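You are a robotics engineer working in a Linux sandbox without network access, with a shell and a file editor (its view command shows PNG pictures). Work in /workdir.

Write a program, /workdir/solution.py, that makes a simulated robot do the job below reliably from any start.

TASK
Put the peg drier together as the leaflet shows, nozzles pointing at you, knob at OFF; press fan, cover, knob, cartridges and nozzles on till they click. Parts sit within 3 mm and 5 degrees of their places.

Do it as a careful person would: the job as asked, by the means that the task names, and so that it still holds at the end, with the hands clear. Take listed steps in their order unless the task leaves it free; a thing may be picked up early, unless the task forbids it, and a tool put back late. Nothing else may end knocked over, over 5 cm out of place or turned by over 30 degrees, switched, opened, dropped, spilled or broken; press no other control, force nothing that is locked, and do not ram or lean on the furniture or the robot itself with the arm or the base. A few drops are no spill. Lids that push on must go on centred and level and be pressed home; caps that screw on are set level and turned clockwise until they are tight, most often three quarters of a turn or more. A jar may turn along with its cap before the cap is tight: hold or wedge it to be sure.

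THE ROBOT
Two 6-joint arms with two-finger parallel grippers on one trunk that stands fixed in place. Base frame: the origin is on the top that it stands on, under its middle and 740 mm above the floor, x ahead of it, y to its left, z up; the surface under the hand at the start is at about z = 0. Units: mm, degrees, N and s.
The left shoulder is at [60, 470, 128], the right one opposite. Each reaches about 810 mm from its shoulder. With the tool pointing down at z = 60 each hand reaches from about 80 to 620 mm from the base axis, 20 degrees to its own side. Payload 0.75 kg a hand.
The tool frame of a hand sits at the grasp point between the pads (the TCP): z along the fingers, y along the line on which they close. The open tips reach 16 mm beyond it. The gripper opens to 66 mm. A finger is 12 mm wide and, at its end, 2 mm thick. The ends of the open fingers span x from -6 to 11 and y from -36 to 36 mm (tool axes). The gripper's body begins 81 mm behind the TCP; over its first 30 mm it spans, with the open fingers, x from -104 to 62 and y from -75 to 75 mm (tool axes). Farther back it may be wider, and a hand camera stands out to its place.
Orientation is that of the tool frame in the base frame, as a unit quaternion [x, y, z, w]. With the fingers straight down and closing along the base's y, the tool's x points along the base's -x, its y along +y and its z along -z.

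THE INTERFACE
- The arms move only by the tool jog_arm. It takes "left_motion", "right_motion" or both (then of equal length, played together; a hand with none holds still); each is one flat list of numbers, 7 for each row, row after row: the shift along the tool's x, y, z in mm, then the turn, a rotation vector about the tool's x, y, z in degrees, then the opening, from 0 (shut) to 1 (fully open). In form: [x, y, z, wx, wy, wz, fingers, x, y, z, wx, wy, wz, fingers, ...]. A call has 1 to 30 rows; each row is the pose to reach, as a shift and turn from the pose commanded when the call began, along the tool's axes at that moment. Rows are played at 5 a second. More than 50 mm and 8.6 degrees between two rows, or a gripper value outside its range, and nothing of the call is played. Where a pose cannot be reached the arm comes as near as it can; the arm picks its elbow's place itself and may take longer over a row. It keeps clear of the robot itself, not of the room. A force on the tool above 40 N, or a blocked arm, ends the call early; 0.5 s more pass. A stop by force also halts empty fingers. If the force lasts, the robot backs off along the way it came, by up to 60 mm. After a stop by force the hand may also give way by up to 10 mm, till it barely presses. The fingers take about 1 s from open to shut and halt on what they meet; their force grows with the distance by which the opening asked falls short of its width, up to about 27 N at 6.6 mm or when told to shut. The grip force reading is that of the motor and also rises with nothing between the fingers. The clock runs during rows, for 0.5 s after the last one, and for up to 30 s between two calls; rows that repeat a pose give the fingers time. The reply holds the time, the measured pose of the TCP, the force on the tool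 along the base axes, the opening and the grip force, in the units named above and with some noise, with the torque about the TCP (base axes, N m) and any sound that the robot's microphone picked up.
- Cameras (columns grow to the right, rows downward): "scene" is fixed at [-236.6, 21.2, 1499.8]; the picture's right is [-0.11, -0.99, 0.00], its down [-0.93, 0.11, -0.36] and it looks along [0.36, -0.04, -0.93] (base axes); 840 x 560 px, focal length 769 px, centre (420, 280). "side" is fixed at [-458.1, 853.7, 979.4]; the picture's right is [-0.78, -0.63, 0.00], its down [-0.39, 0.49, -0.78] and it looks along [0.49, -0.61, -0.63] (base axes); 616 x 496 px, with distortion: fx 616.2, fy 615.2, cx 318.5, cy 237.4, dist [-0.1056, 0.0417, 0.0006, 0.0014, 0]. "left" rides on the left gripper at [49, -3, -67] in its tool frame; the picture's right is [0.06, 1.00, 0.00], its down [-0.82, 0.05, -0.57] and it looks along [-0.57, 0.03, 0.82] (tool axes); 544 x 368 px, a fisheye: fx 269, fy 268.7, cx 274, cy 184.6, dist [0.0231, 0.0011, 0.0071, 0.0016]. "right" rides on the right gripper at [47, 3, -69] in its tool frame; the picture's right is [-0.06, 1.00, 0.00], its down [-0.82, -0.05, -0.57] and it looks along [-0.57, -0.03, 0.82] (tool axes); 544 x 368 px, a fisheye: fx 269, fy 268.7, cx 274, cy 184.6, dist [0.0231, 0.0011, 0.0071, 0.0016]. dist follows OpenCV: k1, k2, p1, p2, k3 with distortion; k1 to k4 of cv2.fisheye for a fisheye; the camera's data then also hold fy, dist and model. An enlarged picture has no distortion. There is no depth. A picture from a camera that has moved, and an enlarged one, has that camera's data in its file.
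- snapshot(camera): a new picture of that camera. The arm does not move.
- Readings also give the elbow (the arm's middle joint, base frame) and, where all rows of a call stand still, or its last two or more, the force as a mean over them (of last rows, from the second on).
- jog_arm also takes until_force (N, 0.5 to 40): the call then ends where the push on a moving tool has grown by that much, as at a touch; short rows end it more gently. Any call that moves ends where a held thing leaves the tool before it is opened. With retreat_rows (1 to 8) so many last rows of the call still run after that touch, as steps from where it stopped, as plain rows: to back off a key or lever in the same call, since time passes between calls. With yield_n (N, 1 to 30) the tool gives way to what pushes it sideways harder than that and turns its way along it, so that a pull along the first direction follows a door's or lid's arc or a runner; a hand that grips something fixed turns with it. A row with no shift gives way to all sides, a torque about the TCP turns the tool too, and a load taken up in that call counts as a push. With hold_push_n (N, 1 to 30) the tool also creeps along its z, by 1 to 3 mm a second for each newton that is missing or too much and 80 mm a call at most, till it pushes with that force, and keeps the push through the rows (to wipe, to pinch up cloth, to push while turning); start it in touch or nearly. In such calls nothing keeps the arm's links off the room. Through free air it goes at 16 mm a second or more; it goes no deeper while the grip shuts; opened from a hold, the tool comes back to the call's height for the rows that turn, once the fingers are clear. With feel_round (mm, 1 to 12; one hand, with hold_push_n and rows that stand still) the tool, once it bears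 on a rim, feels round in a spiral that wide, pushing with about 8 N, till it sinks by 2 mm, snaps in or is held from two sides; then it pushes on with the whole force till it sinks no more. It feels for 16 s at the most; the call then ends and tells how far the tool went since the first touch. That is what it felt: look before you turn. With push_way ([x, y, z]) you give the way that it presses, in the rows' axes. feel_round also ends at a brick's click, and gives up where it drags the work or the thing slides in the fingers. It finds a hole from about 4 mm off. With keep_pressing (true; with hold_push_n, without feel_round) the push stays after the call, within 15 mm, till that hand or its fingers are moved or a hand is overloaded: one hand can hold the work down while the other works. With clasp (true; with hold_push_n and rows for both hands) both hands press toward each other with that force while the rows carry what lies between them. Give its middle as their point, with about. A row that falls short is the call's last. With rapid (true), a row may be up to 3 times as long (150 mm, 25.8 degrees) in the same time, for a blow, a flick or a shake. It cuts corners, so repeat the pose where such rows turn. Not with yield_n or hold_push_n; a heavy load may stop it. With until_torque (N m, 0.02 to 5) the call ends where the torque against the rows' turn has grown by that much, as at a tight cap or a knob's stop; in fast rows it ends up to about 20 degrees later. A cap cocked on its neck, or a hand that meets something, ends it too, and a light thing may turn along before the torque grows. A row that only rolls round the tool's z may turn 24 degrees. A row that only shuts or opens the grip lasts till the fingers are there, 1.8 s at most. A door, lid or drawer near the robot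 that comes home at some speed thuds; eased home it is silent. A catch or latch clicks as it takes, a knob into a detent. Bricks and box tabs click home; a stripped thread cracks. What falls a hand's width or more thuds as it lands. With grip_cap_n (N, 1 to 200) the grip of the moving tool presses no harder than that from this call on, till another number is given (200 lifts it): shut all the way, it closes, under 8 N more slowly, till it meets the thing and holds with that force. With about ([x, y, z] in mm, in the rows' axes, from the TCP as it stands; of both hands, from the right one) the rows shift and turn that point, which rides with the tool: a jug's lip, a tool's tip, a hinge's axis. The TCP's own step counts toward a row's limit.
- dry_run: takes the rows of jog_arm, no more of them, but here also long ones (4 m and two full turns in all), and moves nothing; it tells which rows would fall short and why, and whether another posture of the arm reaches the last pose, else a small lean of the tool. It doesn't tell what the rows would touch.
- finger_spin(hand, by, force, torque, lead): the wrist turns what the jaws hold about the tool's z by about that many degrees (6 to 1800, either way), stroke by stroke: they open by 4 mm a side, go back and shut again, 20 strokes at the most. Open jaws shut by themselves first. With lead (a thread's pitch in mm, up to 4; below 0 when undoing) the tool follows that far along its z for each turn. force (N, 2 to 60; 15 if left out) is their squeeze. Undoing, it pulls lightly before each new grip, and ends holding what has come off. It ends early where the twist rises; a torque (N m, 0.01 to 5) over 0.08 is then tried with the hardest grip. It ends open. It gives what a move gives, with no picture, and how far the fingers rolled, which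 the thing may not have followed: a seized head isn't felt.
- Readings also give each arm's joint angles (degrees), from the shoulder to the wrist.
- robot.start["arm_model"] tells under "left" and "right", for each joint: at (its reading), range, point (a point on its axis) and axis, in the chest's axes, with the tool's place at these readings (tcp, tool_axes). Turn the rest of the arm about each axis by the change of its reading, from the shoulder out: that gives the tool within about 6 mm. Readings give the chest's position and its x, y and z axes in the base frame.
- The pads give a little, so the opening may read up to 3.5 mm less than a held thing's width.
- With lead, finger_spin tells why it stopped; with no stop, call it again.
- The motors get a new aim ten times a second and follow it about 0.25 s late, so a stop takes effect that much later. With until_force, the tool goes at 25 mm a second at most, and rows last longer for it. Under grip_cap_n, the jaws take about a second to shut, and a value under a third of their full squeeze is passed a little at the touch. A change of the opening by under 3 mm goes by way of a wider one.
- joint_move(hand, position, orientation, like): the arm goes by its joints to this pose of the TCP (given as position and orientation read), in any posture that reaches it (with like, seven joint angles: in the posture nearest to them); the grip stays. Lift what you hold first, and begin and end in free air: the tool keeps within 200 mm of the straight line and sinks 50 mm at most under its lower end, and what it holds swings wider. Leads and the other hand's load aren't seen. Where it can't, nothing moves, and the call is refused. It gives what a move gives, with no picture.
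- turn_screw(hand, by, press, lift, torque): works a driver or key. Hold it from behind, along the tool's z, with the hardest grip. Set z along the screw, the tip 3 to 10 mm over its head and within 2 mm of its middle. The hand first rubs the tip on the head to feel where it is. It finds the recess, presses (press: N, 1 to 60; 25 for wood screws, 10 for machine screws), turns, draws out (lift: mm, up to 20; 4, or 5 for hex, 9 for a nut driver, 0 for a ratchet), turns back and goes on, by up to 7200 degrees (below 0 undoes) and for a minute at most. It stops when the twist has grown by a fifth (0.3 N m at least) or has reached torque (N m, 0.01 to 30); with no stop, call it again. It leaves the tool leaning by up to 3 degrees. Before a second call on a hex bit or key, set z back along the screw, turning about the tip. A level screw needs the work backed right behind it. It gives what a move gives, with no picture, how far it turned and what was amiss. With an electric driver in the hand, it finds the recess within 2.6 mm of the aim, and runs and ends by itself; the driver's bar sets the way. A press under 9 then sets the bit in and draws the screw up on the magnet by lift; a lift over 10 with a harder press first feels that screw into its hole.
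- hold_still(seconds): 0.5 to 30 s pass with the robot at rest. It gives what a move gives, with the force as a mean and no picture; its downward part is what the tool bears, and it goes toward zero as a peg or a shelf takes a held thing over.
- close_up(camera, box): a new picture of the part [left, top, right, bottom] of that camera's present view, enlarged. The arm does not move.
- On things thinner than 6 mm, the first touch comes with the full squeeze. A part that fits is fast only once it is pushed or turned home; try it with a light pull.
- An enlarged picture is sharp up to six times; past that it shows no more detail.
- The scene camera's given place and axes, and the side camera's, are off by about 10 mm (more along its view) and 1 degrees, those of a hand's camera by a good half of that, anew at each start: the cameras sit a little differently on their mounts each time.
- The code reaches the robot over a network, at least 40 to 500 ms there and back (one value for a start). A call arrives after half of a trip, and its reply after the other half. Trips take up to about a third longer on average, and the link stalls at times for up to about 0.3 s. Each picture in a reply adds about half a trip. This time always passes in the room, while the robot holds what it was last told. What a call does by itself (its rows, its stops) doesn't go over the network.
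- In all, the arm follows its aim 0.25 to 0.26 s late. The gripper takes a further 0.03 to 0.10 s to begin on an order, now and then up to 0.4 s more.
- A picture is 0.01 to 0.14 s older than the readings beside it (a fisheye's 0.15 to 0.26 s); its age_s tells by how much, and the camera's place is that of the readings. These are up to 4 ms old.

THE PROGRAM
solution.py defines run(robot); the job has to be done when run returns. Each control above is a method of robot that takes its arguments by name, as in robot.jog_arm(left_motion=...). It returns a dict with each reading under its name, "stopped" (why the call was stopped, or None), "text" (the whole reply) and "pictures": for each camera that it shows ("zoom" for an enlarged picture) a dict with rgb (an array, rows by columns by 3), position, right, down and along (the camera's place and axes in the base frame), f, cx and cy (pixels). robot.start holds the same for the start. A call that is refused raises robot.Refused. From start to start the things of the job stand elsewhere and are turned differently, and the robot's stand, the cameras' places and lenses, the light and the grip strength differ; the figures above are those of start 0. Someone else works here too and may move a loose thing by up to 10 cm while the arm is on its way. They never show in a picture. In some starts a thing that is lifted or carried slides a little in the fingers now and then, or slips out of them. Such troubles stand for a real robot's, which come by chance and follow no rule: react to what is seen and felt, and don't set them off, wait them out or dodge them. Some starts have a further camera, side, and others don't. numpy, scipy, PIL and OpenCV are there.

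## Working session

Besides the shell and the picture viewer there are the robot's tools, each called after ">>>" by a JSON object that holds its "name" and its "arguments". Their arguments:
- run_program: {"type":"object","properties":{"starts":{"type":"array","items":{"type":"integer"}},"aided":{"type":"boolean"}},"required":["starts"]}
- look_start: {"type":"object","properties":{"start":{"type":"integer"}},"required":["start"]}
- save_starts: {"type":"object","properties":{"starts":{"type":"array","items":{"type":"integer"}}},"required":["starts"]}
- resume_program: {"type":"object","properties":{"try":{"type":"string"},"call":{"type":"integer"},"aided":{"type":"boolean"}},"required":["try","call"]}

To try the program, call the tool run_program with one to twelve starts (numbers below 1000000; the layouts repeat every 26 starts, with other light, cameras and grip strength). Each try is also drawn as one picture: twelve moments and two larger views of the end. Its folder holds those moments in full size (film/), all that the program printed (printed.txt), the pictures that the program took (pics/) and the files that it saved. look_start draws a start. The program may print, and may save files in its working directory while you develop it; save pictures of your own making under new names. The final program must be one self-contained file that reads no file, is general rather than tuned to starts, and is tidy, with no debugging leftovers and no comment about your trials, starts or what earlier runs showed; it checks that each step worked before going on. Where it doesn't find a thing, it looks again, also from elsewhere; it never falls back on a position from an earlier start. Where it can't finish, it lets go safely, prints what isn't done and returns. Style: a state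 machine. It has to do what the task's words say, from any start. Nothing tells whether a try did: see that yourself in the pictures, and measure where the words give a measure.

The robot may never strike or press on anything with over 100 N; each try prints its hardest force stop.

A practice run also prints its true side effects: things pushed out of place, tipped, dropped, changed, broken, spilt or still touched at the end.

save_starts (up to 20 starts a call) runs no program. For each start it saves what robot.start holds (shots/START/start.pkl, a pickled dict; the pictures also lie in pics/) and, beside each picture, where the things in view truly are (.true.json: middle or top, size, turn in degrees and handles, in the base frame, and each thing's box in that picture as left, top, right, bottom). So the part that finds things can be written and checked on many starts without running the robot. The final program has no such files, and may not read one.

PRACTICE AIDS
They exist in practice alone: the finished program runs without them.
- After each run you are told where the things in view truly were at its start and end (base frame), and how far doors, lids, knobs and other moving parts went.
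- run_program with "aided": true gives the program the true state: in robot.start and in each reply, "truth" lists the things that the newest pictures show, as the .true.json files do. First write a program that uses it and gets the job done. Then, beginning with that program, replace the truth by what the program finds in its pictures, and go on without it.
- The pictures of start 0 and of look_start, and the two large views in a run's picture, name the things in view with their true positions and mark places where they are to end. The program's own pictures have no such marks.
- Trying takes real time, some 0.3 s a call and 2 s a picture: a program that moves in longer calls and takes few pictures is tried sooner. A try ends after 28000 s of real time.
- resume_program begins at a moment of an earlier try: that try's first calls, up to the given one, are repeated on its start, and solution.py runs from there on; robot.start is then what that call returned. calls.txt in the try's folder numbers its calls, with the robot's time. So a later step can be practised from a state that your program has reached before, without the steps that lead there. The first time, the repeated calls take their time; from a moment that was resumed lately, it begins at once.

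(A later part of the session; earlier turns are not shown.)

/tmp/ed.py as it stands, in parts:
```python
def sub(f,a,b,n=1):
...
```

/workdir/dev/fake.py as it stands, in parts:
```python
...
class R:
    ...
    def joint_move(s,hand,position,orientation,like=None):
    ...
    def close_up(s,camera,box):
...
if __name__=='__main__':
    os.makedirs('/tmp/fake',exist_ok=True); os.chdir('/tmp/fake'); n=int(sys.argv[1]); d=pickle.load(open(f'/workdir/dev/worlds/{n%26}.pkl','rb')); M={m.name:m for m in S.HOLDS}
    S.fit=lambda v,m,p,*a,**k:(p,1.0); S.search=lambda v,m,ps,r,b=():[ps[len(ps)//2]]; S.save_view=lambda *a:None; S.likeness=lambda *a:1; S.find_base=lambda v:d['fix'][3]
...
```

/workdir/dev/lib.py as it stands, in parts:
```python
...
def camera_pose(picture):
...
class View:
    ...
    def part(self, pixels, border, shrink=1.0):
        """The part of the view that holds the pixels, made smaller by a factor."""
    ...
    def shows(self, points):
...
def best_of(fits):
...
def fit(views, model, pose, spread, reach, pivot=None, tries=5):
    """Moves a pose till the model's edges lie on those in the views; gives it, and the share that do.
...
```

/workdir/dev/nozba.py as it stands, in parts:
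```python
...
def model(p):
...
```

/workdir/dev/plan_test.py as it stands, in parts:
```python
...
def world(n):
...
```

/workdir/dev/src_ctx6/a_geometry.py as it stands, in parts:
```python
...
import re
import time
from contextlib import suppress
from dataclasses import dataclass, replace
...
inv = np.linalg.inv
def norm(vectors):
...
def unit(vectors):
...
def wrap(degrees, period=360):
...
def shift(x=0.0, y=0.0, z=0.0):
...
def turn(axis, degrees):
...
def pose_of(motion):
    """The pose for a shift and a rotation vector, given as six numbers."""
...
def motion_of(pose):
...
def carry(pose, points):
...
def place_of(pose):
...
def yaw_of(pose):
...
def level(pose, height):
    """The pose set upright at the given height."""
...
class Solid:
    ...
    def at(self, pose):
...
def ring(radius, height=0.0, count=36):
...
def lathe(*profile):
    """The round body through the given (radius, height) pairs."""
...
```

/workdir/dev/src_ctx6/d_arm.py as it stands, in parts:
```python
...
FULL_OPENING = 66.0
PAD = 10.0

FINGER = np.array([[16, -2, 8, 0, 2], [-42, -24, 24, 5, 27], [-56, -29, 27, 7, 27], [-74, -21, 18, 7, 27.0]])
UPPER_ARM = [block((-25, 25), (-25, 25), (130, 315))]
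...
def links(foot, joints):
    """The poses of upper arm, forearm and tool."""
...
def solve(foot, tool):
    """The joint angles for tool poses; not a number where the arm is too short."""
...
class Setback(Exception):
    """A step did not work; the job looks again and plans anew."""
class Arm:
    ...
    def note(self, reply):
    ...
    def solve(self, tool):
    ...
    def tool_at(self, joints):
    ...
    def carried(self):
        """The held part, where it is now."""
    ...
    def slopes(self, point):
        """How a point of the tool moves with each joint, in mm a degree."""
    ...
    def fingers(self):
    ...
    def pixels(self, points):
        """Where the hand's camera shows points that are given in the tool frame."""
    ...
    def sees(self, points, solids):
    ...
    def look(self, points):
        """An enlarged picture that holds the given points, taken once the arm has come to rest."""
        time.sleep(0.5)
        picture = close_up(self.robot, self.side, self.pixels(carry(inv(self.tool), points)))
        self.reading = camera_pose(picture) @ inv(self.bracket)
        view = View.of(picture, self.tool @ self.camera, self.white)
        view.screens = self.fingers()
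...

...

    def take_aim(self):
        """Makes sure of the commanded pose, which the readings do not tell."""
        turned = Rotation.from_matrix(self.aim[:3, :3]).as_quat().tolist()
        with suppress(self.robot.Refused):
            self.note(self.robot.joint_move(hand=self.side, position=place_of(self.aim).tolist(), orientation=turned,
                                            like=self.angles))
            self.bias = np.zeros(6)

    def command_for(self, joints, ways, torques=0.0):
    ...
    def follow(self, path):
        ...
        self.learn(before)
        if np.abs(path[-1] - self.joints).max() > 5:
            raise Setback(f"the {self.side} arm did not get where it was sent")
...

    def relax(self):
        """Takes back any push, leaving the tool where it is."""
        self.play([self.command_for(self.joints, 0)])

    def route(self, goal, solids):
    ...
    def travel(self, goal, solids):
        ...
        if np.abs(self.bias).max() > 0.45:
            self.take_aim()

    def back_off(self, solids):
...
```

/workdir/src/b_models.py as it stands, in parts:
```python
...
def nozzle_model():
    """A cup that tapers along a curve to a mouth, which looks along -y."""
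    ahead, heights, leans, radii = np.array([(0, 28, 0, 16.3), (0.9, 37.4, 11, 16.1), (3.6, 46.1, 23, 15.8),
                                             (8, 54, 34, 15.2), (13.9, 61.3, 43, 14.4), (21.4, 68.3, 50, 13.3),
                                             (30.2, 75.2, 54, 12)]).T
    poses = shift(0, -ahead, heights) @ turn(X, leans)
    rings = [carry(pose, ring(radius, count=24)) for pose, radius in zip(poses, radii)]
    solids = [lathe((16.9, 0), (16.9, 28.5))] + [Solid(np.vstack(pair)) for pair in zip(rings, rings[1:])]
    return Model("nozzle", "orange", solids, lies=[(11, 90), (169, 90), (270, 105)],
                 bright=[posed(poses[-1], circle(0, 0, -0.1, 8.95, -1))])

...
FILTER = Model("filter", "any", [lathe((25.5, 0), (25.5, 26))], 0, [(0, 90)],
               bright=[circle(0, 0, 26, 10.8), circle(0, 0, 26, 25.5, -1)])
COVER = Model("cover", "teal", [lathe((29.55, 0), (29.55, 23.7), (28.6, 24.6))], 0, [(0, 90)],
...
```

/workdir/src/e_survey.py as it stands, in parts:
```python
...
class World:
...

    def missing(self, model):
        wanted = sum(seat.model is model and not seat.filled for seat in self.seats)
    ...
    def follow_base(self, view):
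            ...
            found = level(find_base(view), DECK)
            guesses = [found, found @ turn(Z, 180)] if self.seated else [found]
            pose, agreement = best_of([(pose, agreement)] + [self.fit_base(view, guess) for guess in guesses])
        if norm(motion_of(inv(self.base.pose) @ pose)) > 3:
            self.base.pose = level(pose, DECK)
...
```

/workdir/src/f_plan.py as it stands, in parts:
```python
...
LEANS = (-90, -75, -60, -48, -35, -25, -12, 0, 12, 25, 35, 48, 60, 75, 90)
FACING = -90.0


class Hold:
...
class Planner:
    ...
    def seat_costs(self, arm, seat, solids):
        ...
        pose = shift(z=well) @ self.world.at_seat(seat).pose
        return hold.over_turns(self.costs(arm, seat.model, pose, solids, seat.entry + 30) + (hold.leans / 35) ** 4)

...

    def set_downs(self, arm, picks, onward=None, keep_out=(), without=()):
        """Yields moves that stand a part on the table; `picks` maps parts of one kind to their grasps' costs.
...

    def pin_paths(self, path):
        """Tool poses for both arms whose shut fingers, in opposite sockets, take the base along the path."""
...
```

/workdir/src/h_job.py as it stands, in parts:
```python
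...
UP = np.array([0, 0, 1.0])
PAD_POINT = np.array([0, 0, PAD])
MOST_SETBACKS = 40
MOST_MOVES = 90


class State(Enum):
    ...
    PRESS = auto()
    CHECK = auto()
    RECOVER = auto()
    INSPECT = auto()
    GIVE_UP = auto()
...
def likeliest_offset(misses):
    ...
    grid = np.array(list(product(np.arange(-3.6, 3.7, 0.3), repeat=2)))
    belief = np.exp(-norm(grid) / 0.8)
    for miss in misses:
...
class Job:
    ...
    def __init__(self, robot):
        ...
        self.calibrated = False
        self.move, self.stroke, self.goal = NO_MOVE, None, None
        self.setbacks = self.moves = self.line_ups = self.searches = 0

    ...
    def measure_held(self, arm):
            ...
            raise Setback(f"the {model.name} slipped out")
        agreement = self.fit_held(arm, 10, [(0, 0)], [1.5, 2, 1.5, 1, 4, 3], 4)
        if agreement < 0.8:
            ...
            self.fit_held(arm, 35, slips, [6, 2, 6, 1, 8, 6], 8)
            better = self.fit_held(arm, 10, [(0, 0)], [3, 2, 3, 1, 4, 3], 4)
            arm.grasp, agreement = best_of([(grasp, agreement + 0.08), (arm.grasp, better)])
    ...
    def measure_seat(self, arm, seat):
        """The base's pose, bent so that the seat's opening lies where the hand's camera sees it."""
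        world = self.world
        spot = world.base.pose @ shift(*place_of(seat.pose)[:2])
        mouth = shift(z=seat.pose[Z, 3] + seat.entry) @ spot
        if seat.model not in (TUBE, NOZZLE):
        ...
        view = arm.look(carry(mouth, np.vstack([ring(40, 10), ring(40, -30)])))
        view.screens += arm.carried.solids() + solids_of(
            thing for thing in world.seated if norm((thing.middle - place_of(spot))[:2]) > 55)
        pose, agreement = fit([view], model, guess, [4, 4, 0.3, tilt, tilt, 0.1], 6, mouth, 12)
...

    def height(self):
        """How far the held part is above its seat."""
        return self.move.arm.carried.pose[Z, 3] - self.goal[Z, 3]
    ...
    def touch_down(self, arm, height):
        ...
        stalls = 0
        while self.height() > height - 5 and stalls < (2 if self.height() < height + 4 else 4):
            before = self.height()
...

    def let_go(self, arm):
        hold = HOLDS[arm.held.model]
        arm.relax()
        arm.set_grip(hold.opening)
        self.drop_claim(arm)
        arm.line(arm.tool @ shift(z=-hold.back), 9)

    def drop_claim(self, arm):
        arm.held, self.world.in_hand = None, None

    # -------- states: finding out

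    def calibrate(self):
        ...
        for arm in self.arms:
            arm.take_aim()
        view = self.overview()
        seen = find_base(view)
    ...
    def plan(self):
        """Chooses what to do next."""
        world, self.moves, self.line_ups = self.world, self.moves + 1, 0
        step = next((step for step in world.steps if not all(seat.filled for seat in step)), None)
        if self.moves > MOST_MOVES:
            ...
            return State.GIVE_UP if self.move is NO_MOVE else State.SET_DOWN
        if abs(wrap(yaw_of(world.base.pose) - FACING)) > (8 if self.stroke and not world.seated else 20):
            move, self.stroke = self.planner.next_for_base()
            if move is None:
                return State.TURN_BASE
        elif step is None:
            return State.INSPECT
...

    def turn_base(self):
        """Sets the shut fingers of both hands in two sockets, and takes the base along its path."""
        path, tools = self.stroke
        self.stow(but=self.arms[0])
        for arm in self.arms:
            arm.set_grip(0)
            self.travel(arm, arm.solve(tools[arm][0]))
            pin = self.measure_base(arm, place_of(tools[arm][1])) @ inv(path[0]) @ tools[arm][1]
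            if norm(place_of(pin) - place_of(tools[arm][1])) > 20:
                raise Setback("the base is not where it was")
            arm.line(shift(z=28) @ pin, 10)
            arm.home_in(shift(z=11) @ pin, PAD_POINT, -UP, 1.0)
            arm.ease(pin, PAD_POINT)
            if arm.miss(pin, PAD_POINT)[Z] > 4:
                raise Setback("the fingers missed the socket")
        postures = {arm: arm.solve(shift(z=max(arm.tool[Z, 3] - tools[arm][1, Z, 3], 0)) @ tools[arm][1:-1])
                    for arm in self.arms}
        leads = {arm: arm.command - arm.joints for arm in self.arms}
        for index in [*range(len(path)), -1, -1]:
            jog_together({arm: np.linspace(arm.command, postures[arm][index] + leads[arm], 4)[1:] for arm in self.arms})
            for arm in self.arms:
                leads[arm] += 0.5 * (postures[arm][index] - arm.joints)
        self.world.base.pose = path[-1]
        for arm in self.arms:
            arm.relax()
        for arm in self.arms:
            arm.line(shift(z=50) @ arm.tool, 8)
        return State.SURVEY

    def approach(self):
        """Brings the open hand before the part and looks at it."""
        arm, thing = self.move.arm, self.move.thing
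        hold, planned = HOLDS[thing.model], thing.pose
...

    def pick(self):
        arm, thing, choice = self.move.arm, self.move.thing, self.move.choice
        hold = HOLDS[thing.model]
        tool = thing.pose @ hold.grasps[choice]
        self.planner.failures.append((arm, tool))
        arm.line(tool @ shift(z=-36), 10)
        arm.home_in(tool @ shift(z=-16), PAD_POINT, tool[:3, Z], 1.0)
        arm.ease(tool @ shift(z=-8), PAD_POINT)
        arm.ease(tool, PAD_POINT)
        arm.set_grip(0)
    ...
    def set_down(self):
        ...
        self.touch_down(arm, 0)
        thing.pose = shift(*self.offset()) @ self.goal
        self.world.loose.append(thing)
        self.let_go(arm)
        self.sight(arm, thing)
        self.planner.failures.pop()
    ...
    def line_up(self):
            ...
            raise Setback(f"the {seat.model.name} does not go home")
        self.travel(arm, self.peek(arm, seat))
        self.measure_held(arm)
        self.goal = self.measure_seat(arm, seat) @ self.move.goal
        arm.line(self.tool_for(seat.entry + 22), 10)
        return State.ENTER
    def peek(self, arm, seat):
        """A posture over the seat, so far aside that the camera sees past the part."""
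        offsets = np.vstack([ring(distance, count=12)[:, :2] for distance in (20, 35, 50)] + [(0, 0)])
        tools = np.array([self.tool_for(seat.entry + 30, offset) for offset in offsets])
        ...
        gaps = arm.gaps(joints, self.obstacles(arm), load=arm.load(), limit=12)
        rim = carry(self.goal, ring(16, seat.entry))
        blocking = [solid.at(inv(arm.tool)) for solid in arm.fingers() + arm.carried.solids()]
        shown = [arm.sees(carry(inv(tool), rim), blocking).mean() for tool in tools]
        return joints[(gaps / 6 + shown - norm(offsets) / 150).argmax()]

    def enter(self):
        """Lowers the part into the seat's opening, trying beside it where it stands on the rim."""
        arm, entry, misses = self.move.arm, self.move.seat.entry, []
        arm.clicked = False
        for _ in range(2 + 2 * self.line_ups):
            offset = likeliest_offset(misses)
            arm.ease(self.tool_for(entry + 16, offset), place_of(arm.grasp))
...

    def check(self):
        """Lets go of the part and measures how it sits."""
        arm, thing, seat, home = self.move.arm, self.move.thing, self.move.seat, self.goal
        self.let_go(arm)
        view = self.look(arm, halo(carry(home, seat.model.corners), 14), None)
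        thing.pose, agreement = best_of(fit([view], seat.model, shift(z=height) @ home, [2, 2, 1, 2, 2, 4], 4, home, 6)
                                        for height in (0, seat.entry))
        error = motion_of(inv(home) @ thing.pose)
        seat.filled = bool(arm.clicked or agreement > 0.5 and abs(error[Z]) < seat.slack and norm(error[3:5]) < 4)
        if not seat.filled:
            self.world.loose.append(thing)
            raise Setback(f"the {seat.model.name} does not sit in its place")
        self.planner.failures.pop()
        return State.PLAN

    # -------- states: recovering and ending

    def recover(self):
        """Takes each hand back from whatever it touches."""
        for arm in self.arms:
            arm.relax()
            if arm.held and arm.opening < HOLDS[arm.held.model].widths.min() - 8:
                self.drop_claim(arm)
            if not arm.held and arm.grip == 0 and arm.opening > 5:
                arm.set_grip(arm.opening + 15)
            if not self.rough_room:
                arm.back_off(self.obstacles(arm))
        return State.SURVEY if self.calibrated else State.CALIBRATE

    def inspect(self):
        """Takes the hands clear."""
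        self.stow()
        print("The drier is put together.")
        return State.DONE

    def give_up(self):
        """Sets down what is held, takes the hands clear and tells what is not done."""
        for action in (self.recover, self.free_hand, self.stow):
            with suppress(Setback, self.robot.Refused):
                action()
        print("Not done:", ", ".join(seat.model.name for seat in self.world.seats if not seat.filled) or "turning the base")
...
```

```bash
cd /workdir && cp -r src dev/src_ctx7 && python - <<'E'
import sys; sys.path.insert(0,'/workdir/dev')
from ed import sub
B,D,S,F,H='src/b_models.py','src/d_arm.py','src/e_survey.py','src/f_plan.py','src/h_job.py'
# ---- models
sub(B,'''np.array([(0, 28, 0, 16.3), (0.9, 37.4, 11, 16.1), (3.6, 46.1, 23, 15.8),
                                             (8, 54, 34, 15.2), (13.9, 61.3, 43, 14.4), (21.4, 68.3, 50, 13.3),
                                             (30.2, 75.2, 54, 12)]).T''','''np.array([(-0.4, 28.1, -1, 15.65), (0.9, 38.7, 11, 15.75), (3.15, 46.15, 18, 15.65),
                                             (7.5, 54.7, 24, 15), (13, 61.25, 42.5, 14.3), (19.8, 68.2, 42.5, 13.2),
                                             (30.15, 76.05, 51.6, 11.8)]).T''')
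sub(B,'lathe((16.9, 0), (16.9, 28.5))','lathe((16.62, 0), (16.62, 29.8))')
sub(B,'circle(0, 0, -0.1, 8.95, -1)','circle(0, 0, 0.1, 8.87, -1)')
sub(B,'circle(0, 0, 26, 10.8)','circle(0, 0, 24.8, 10.9)')
# ---- arm
sub(D,'''        time.sleep(0.5)
        picture = close_up(self.robot, self.side, self.pixels(carry(inv(self.tool), points)))
        self.reading = camera_pose(picture) @ inv(self.bracket)
''','''        self.note(self.robot.hold_still(seconds=0.5))
        picture = close_up(self.robot, self.side, self.pixels(carry(inv(self.tool), points)))
''')
sub(D,'''    def take_aim(self):
        """Makes sure of the commanded pose, which the readings do not tell."""
        turned = Rotation.from_matrix(self.aim[:3, :3]).as_quat().tolist()
        with suppress(self.robot.Refused):
            self.note(self.robot.joint_move(hand=self.side, position=place_of(self.aim).tolist(), orientation=turned,
                                            like=self.angles))
            self.bias = np.zeros(6)
''','''    def take_aim(self, command):
        """Gives a command outright; jogs count from the commanded pose, which the readings do not tell."""
        aim = links(self.nominal, command - self.offsets)[2]
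        turned = Rotation.from_matrix(aim[:3, :3]).as_quat().tolist()
        with suppress(self.robot.Refused):
            self.note(self.robot.joint_move(hand=self.side, position=place_of(aim).tolist(), orientation=turned,
                                            like=self.angles))
            self.aim, self.bias = aim, np.zeros(6)

    def settle(self):
        """Takes back any push, leaving the tool where it is."""
        self.bias = np.zeros(6)
        self.take_aim(self.command_for(self.joints, 0))
''')
sub(D,'''        if np.abs(path[-1] - self.joints).max() > 5:''','''        if norm(motion_of(inv(self.tool_at(path[-1])) @ self.tool) * [1, 1, 1, 3, 3, 3]) > 45:''')
sub(D,'''    def relax(self):
        """Takes back any push, leaving the tool where it is."""
        self.play([self.command_for(self.joints, 0)])
''','''    def drag(self, goal, force):
        """The commands that take the tool to a goal close by while the pads bear with a force."""
        joints = self.reachable(goal)
        self.ways = np.where(np.abs(joints - self.joints) > 0.1, np.sign(joints - self.joints), 0)
        command = self.command_for(joints, self.ways, np.degrees(force @ self.slopes(PAD_POINT)))
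        return np.linspace(self.command, command, 4)[1:]
''')
sub(D,"            self.take_aim()\n","            self.take_aim(self.command)\n")
sub(D,"PAD = 10.0\n","PAD = 10.0\nPAD_POINT = np.array([0, 0, PAD])\n")
sub(H,"PAD_POINT = np.array([0, 0, PAD])\n","")
sub('src/a_geometry.py',"import time\n","")
# ---- survey
sub(S,'''            guesses = [found, found @ turn(Z, 180)] if self.seated else [found]
            pose, agreement = best_of([(pose, agreement)] + [self.fit_base(view, guess) for guess in guesses])
''','''            if self.seated and found[:3, X] @ self.base.pose[:3, X] < 0:
                found = found @ turn(Z, 180)
            pose, agreement = best_of([(pose, agreement), self.fit_base(view, found)])
''')
sub(S,'''    def missing(self, model):''','''    def beside(self, pose):
        """The solids of the parts that are seated elsewhere than over this pose."""
        return solids_of(thing for thing in self.seated if norm((thing.middle - place_of(pose))[:2]) > 55)

    def missing(self, model):''')
# ---- planner
sub(F,'''        return hold.over_turns(self.costs(arm, seat.model, pose, solids, seat.entry + 30) + (hold.leans / 35) ** 4)''',
'''        unsure = (hold.leans / 35) ** 4 + 5 * np.cos(np.radians(HEADINGS)) ** 4 * (seat.model is NOZZLE)
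        return hold.over_turns(self.costs(arm, seat.model, pose, solids, seat.entry + 30) + unsure)''')
s=open(F).read(); a=s.index('    def pin_paths'); 
s=s[:a]+'''    def collar_paths(self, path):
        """Tool poses for both arms whose hands, on opposite collars, come down, take the base along the path and rise."""
        lean, heading = np.array(list(product((0, -12, 12, -24, 24), HEADINGS))).T
        hands = shift(z=4.5 + np.abs(lean) / 12) @ turn(Z, heading) @ turn(Y, 180 + lean) @ shift(-3, 0, -13)
        raised = np.vstack([shift(z=50) @ path[:1], path, shift(z=50) @ path[-1:]])
        solids, best = self.world.obstacles([self.world.base]), (np.inf, None)
        for x, y in SOCKETS:
            total, tools, others = 0.0, {}, []
            for arm, way in zip(self.arms, (1, -1)):
                options = raised @ shift(way * x, way * y) @ hands[:, None]
                joints = arm.solve(options)
                costs = strain(joints).max(1) + (lean / 15) ** 2
                costs[np.abs(np.diff(joints, axis=1)).max((1, 2)) > 25] = np.inf
                possible = np.isfinite(costs)
                if not possible.any():
                    break
                gaps = np.min([arm.gaps(joints[possible, k], solids + (others[k] if others else []), COLLAR_OPENING)
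                               for k in range(len(raised))], 0)
                costs[possible] += np.where(gaps > 8, 60 / gaps.clip(1), np.inf)
                total, tools[arm] = total + costs.min(), options[costs.argmin()]
                others = [arm.solids(posture) for posture in joints[costs.argmin()]] if np.isfinite(total) else []
            else:
                best = min(best, (total, tools), key=lambda entry: entry[0])
        return best[1]

    def next_for_base(self):
        """What to do next for turning the base: a move that clears a part away, or else the hands' paths."""
        for path, swept, ahead in self.base_paths()[:12]:
            move = next((move for move in (self.aside(thing, swept) for thing in ahead) if move is not NO_MOVE), NO_MOVE)
            tools = None if ahead else self.collar_paths(path)
            if tools or move is not NO_MOVE:
                return move, tools and (path, tools)
        return NO_MOVE, None
'''
s=s.replace("FACING = -90.0\n","FACING = -90.0\nCOLLAR_OPENING = 50.0\n")
open(F,'w').write(s)
# ---- job
sub(H,"MOST_MOVES = 90\n","MOST_MOVES = 90\nMOST_STROKES = 8\n")
sub(H,"    CHECK = auto()\n","    CHECK = auto()\n    CORRECT = auto()\n")
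sub(H,"np.exp(-norm(grid) / 0.8)","np.exp(-norm(grid) / 1.1)")
sub(H,'''        self.move, self.stroke, self.goal = NO_MOVE, None, None
        self.setbacks = self.moves = self.line_ups = self.searches = 0''','''        self.move, self.stroke, self.goal, self.misses = NO_MOVE, None, None, []
        self.setbacks = self.moves = self.strokes = self.searches = self.line_ups = self.checks = 0''')
sub(H,"[1.5, 2, 1.5, 1, 4, 3], 4)","[1.5, 2, 1.5, 0.5, 1.2, 0.8], 4)")
sub(H,"[3, 2, 3, 1, 4, 3], 4)","[3, 2, 3, 0.5, 3, 2], 4)")
sub(H,'''        view.screens += arm.carried.solids() + solids_of(
            thing for thing in world.seated if norm((thing.middle - place_of(spot))[:2]) > 55)''','''        view.screens += arm.carried.solids() + world.beside(spot)''')
sub(H,"stalls < (2 if self.height() < height + 4 else 4):","stalls < np.clip(2 + (self.height() - height) // 2, 2, 4):")
sub(H,'''    def let_go(self, arm):
        hold = HOLDS[arm.held.model]
        arm.relax()
        arm.set_grip(hold.opening)
        self.drop_claim(arm)
''','''    def take(self, arm, thing, choice):
        """Moves the open hand onto a part and shuts it."""
        hold = HOLDS[thing.model]
        tool = thing.pose @ hold.grasps[choice]
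        arm.line(tool @ shift(z=-36), 10)
        arm.home_in(tool @ shift(z=-16), PAD_POINT, tool[:3, Z], 1.0)
        arm.ease(tool @ shift(z=-8), PAD_POINT)
        arm.ease(tool, PAD_POINT)
        arm.set_grip(0)
        if abs(arm.opening + 1.5 - hold.widths[choice[1]]) > 4:
            thing.examined = False
            raise Setback(f"the fingers did not shut on the {thing.model.name}")
        pad = shift(z=PAD)
        slip = motion_of(inv(arm.tool @ pad) @ tool @ pad) * [1, 0, 1, 0, 1, np.isfinite(hold.widths).all()]
        arm.grasp = pad @ pose_of(slip) @ inv(pad) @ inv(hold.grasps[choice])
        arm.held = self.world.in_hand = thing
        self.world.loose.remove(thing)

    def let_go(self, arm, pose):
        """Opens the hand while it still bears down lightly, and draws it back from the part, which stays at the pose."""
        thing, hold = arm.held, HOLDS[arm.held.model]
        arm.press(arm.tool, place_of(arm.grasp), 3)
        arm.set_grip(hold.opening)
        self.drop_claim(arm)
        thing.pose = pose
        self.world.loose.append(thing)
''')
sub(H,"            arm.take_aim()\n","            arm.take_aim(arm.command)\n")
sub(H,'''        world, self.moves, self.line_ups = self.world, self.moves + 1, 0
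''','''        world = self.world
        self.moves, self.line_ups, self.checks, self.misses = self.moves + 1, 0, 0, []
''')
sub(H,'''        if abs(wrap(yaw_of(world.base.pose) - FACING)) > (8 if self.stroke and not world.seated else 20):
            move, self.stroke = self.planner.next_for_base()
            if move is None:
                return State.TURN_BASE
''','''        collars_free = not any(thing.model is TRAY for thing in world.seated)
        if self.askew(8 if self.strokes and not world.seated else 20) and collars_free and self.strokes < MOST_STROKES:
            move, self.stroke = self.planner.next_for_base()
            if self.stroke:
                return State.TURN_BASE
            if move is NO_MOVE:
                self.strokes += 3
                raise Setback("there is no way to turn the base")
''')
sub(H,'''    def height(self):
        """How far the held''','''    def askew(self, degrees):
        """Whether the base's front looks past the robot by more than this."""
        return abs(wrap(yaw_of(self.world.base.pose) - FACING)) > degrees

    def height(self):
        """How far the held''')
s=open(H).read()
a,b=s.index('    def turn_base'),s.index('    def approach')
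s=s[:a]+'''    def turn_base(self):
        """Grips two opposite collars and takes the base along its path, pulling the harder the more it lags."""
        (path, tools), self.strokes = self.stroke, self.strokes + 1
        self.stow(but=self.arms[0])
        for arm in self.arms:
            arm.grip = COLLAR_OPENING / FULL_OPENING
            self.travel(arm, arm.solve(tools[arm][0]))
            tool = level(self.measure_base(arm, place_of(tools[arm][1])), DECK) @ inv(path[0]) @ tools[arm][1]
            if norm(place_of(tool) - place_of(tools[arm][1])) > 20:
                raise Setback("the base is not where it was")
            arm.line(shift(z=28) @ tool, 10)
            arm.home_in(shift(z=6) @ tool, PAD_POINT, -UP, 1.0)
            arm.ease(shift(z=3) @ tool, PAD_POINT)
            arm.ease(tool, PAD_POINT)
            arm.set_grip(0)
        grips = {arm: inv(path[0]) @ arm.tool for arm in self.arms}
        pulls = {arm: np.array([0, 0, 2.0]) for arm in self.arms}
        for pose in [*path[1:], path[-1], path[-1]]:
            if any(abs(arm.opening - 32) > 4 for arm in self.arms):
                raise Setback("the fingers are not on the collars")
            jog_together({arm: arm.drag(pose @ grips[arm], pulls[arm]) for arm in self.arms})
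            self.world.base.pose = pose
            for arm in self.arms:
                pulls[arm][:2] = 0.8 * pulls[arm][:2] - 0.25 * arm.miss(pose @ grips[arm], PAD_POINT)[:2]
        for arm in self.arms:
            arm.play([arm.command_for(arm.joints, 0)])
        for arm in self.arms:
            arm.set_grip(COLLAR_OPENING)
            arm.line(shift(z=50) @ arm.tool, 8)
        return State.SURVEY

'''+s[b:]
a,b=s.index('    def pick(self)'),s.index('    def set_down')
s=s[:a]+'''    def pick(self):
        arm, thing, choice = self.move.arm, self.move.thing, self.move.choice
        self.planner.failures.append((arm, thing.pose @ HOLDS[thing.model].grasps[choice]))
        self.take(arm, thing, choice)
        arm.line(shift(z=45) @ arm.tool, 8)
        self.planner.failures.pop()
        return State.LINE_UP if self.move.seat else State.SET_DOWN

'''+s[b:]
a,b=s.index('    def check(self)'),s.index('    # -------- states: recovering')
s=s[:a]+'''    def check(self):
        """Lets go of the part and measures how it sits."""
        arm, thing, seat, home = self.move.arm, self.move.thing, self.move.seat, self.goal
        self.checks += 1
        if arm.held:
            self.let_go(arm, home)
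        if seat.model is NOZZLE and self.checks <= MOST_CORRECTIONS:
            self.face(arm, thing)
        view = self.look(arm, halo(thing.corners, 14), thing)
        pose, agreement = best_of(fit([view], seat.model, shift(z=height) @ home, [2, 2, 1, 2, 2, 4], 4, home, 6)
                                  for height in (0, seat.entry))
        thing.pose = pose if agreement > 0.5 else home
        error = motion_of(inv(home) @ thing.pose)
        shows_home = (agreement > 0.5 or seat.model is FAN) and abs(error[Z]) < seat.slack and norm(error[3:5]) < 4
        if not (arm.clicked or shows_home):
            raise Setback(f"the {seat.model.name} does not sit in its place")
        twisted = seat.model in (KNOB, NOZZLE) and abs(error[5]) > 2.5
        if self.checks <= MOST_CORRECTIONS and (twisted or seat.clicks and not arm.clicked):
            return State.CORRECT
        self.world.loose.remove(thing)
        seat.filled, arm.clicked = True, False
        self.planner.failures.pop()
        return State.PLAN

    def face(self, arm, nozzle):
        """Takes the camera to a nozzle's front or back if it sees it from the side, where its heading hardly shows."""
        def sideways(tools):
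            return np.abs(unit(place_of(tools @ arm.camera) - nozzle.middle) @ nozzle.pose[:3, X])

        if sideways(arm.tool) > 0.6:
            postures = viewpoints(arm, nozzle.middle, 170, self.obstacles(arm), 15)[0]
            if len(postures):
                self.travel(arm, postures[(300 * sideways(arm.tool_at(postures)) + norm(postures - arm.joints)).argmin()])

    def correct(self):
        """Grips the seated part again, to turn it to its heading and to press it home."""
        arm, thing, hold = self.move.arm, self.move.thing, HOLDS[self.move.thing.model]
        self.travel(arm, arm.solve(thing.pose @ hold.grasps[self.move.choice] @ shift(z=-hold.back)))
        self.take(arm, thing, self.move.choice)
        pivot = arm.carried.pose
        twist = pivot @ turn(Z, wrap(yaw_of(self.goal) - yaw_of(pivot))) @ inv(pivot)
        arm.press(twist @ arm.tool, place_of(arm.grasp), 3)
        return State.PRESS

'''+s[b:]
open(H,'w').write(s)
sub(H,"MOST_STROKES = 8\n","MOST_STROKES = 8\nMOST_CORRECTIONS = 2\n")
sub(H,'''        thing.pose = shift(*self.offset()) @ self.goal
        self.world.loose.append(thing)
        self.let_go(arm)
''','''        self.let_go(arm, shift(*self.offset()) @ self.goal)
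''')
sub(H,'''        self.travel(arm, self.peek(arm, seat))
        self.measure_held(arm)
        self.goal = self.measure_seat(arm, seat) @ self.move.goal
''','''        posture, shown = self.peek(arm, seat)
        self.travel(arm, posture)
        self.measure_held(arm)
        if shown > 0.1:
            self.goal = self.measure_seat(arm, seat) @ self.move.goal
''')
sub(H,'''"""A posture over the seat, so far aside that the camera sees past the part."""''','''"""A posture over the seat, so far aside that the camera sees past the part, and the share of it that shows."""''')
sub(H,"for distance in (20, 35, 50)]","for distance in (20, 35, 50, 75, 105)]")
sub(H,'''        rim = carry(self.goal, ring(16, seat.entry))
        blocking = [solid.at(inv(arm.tool)) for solid in arm.fingers() + arm.carried.solids()]
        shown = [arm.sees(carry(inv(tool), rim), blocking).mean() for tool in tools]
        return joints[(gaps / 6 + shown - norm(offsets) / 150).argmax()]
''','''        edges = carry(self.goal, ring(16, seat.entry))
        if seat.model not in (TUBE, NOZZLE):
            edges = carry(self.world.base.pose, BASE.marks["bright"][:, :3])
            edges = edges[norm(edges - place_of(self.goal)).argsort()[:240:4]]
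        in_hand = [solid.at(inv(arm.tool)) for solid in arm.fingers() + arm.carried.solids()]
        around = self.world.beside(self.goal)
        shown = np.array([arm.sees(carry(inv(tool), edges), in_hand + [solid.at(inv(tool)) for solid in around]).mean()
                          for tool in tools])
        best = (gaps / 6 + 1.5 * np.sqrt(shown) - norm(offsets) / 120).argmax()
        return joints[best], shown[best]
''')
sub(H,'''        arm, entry, misses = self.move.arm, self.move.seat.entry, []
        arm.clicked = False
        for _ in range(2 + 2 * self.line_ups):
''','''        arm, entry, misses = self.move.arm, self.move.seat.entry, self.misses
        for _ in range(3 + self.line_ups):
''')
sub(H,'''            arm.relax()
            if arm.held and arm.opening < HOLDS[arm.held.model].widths.min() - 8:
                self.drop_claim(arm)
            if not arm.held and arm.grip == 0 and arm.opening > 5:
                arm.set_grip(arm.opening + 15)
            if not self.rough_room:
                arm.back_off(self.obstacles(arm))
        return State.SURVEY if self.calibrated else State.CALIBRATE
''','''            arm.settle()
            if arm.held and arm.clicked:
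                return State.CHECK
            if arm.held and arm.opening < HOLDS[arm.held.model].widths.min() - 8:
                self.drop_claim(arm)
            if not arm.held and arm.grip == 0:
                arm.set_grip(max(arm.opening + 15, COLLAR_OPENING))
            if not self.rough_room:
                arm.back_off(self.obstacles(arm))
        if self.checks and self.move.arm.clicked:
            return State.CHECK
        return State.SURVEY if self.calibrated else State.CALIBRATE
''')
sub(H,'''        print("The drier is put together.")
''','''        print("Not done: turning the drier to the robot" if self.askew(20) else "The drier is put together.")
''')
E
sed -n '/def line_up/,/def check/p' src/h_job.py | grep -n "clicked"; cat dev/fake.py
```

```text
47:            if self.height() < entry - 3 or arm.clicked:
57:        while force < (28 if seat.clicks else 14) and not arm.clicked:
64:        if not arm.clicked and self.height() > seat.slack:
"""a crude stand-in robot to shake out errors before a real try (kinematics only, blank pictures, surveyed world from dev/worlds)"""
import sys,pickle,json,os,numpy as np
sys.path.insert(0,'/workdir'); import solution as S
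from scipy.spatial.transform import Rotation
class R:
    class Refused(Exception): pass
    def __init__(s,n):
        s.start=pickle.load(open(f'/workdir/shots/{n}/start.pkl','rb'))
        s.a={h:S.Arm(s,h) for h in S.SHOULDERS}; s.p={h:s.a[h].reading for h in s.a}; s.c=dict(s.p); s.o={h:66 for h in s.a}; s.t=0
    def rep(s,text=''):
        r=dict(stopped=None,text=text,time_s=s.t)
        for h in s.p: r.update({h+"_joint angles":[0],h+"_ft_torque":[0,0,0],h+"_gripper_force":0}); r.update({h+'_position':list(s.p[h][:3,3]),h+'_orientation':list(Rotation.from_matrix(s.p[h][:3,:3]).as_quat()),h+'_opening':s.o[h],h+'_ft_force':[0,0,0]})
        return r
    def to(s,h,P):
        s.c[h]=P; f=s.a[h].nominal; q=S.solve(f,s.p[h]); c=S.solve(f,P); g=S.sag_of(c); c=c+g; fr=S.FRICTION+S.FRICTION_PER_LOAD*abs(g); q=np.clip(q,c-fr,c+fr); s.p[h]=S.links(f,q)[2]; assert np.isfinite(q).all()
        J=getattr(S,'JOB',None)
        if J and J.state in('press','set_down') and J.move.arm.side==h and J.move.arm.held:
            d=(s.p[h]@J.move.arm.grasp)[2,3]-J.goal[2,3]
            if d<0: s.p[h]=S.shift(z=-d)@s.p[h]
    def jog_arm(s,**k):
        J=S.JOB
        for h in s.p:
            if h+'_motion' in k:
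                m=np.array(k[h+'_motion']).reshape(-1,7); P=S.pose_of(np.vstack([np.zeros(6),m[:,:6]])); d=S.motion_of(S.inv(P[:-1])@P[1:])
                assert len(m)<=30 and S.norm(d[:,:3]).max()<50 and S.norm(d[:,3:]).max()<8.6,d
                for Q in s.c[h]@P[1:]: s.to(h,Q)
                s.o[h]=m[-1,6]*66 or (S.HOLDS[J.move.thing.model].widths[J.move.choice[1]]-1.5 if J.state!='turn_base' and J.move.arm and J.move.arm.side==h else 0); s.t+=.5+.2*len(m)
        return s.rep('snap' if J.state=='press' and J.move.seat.clicks and J.height()<1 else '')
    def joint_move(s,hand,position,orientation,like=None):
        P=S.shift(*position); P[:3,:3]=Rotation.from_quat(orientation).as_matrix(); s.to(hand,P); s.t+=.8; return s.rep()
    def close_up(s,camera,box):
        s.t+=1
        if camera=='scene': return dict(text='',pictures=dict(zoom=s.start['pictures']['scene']))
        C=s.p[camera]@s.a[camera].bracket
        return dict(text='',pictures=dict(zoom=dict(rgb=np.full((544,544,3),100,'u1'),f=400,cx=272,cy=272,position=C[:3,3],right=C[:3,0],down=C[:3,1],along=C[:3,2])))
if __name__=='__main__':
    os.makedirs('/tmp/fake',exist_ok=True); os.chdir('/tmp/fake'); n=int(sys.argv[1]); d=pickle.load(open(f'/workdir/dev/worlds/{n%26}.pkl','rb')); M={m.name:m for m in S.HOLDS}
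    S.fit=lambda v,m,p,*a,**k:(p,1.0); S.search=lambda v,m,ps,r,b=():[ps[len(ps)//2]]; S.save_view=lambda *a:None; S.likeness=lambda *a:1; S.find_base=lambda v:d['fix'][3]
    def ff(w,v): w.table.pose,w.leaflet.pose,w.rack.pose=d['fix'][:3]
    def fp(w,v):
        if not w.loose and not w.seated: w.loose=[S.Thing(M[k],p) for k,p in d['loose']]
    S.World.find_fixtures=ff; S.World.find_parts=fp; S.World.review=lambda w,v:None; S.World.explanations=lambda *a:[]
    r=R(n); S.run(r)
```

```bash
cd /workdir && wc -l src/*.py dev/harness.py dev/fake.py
```

```text
   153 src/a_geometry.py
   185 src/b_models.py
   250 src/c_vision.py
   418 src/d_arm.py
   203 src/e_survey.py
   291 src/f_plan.py
    35 src/g_calibration.py
   544 src/h_job.py
    92 dev/harness.py
    43 dev/fake.py
  2214 total
```

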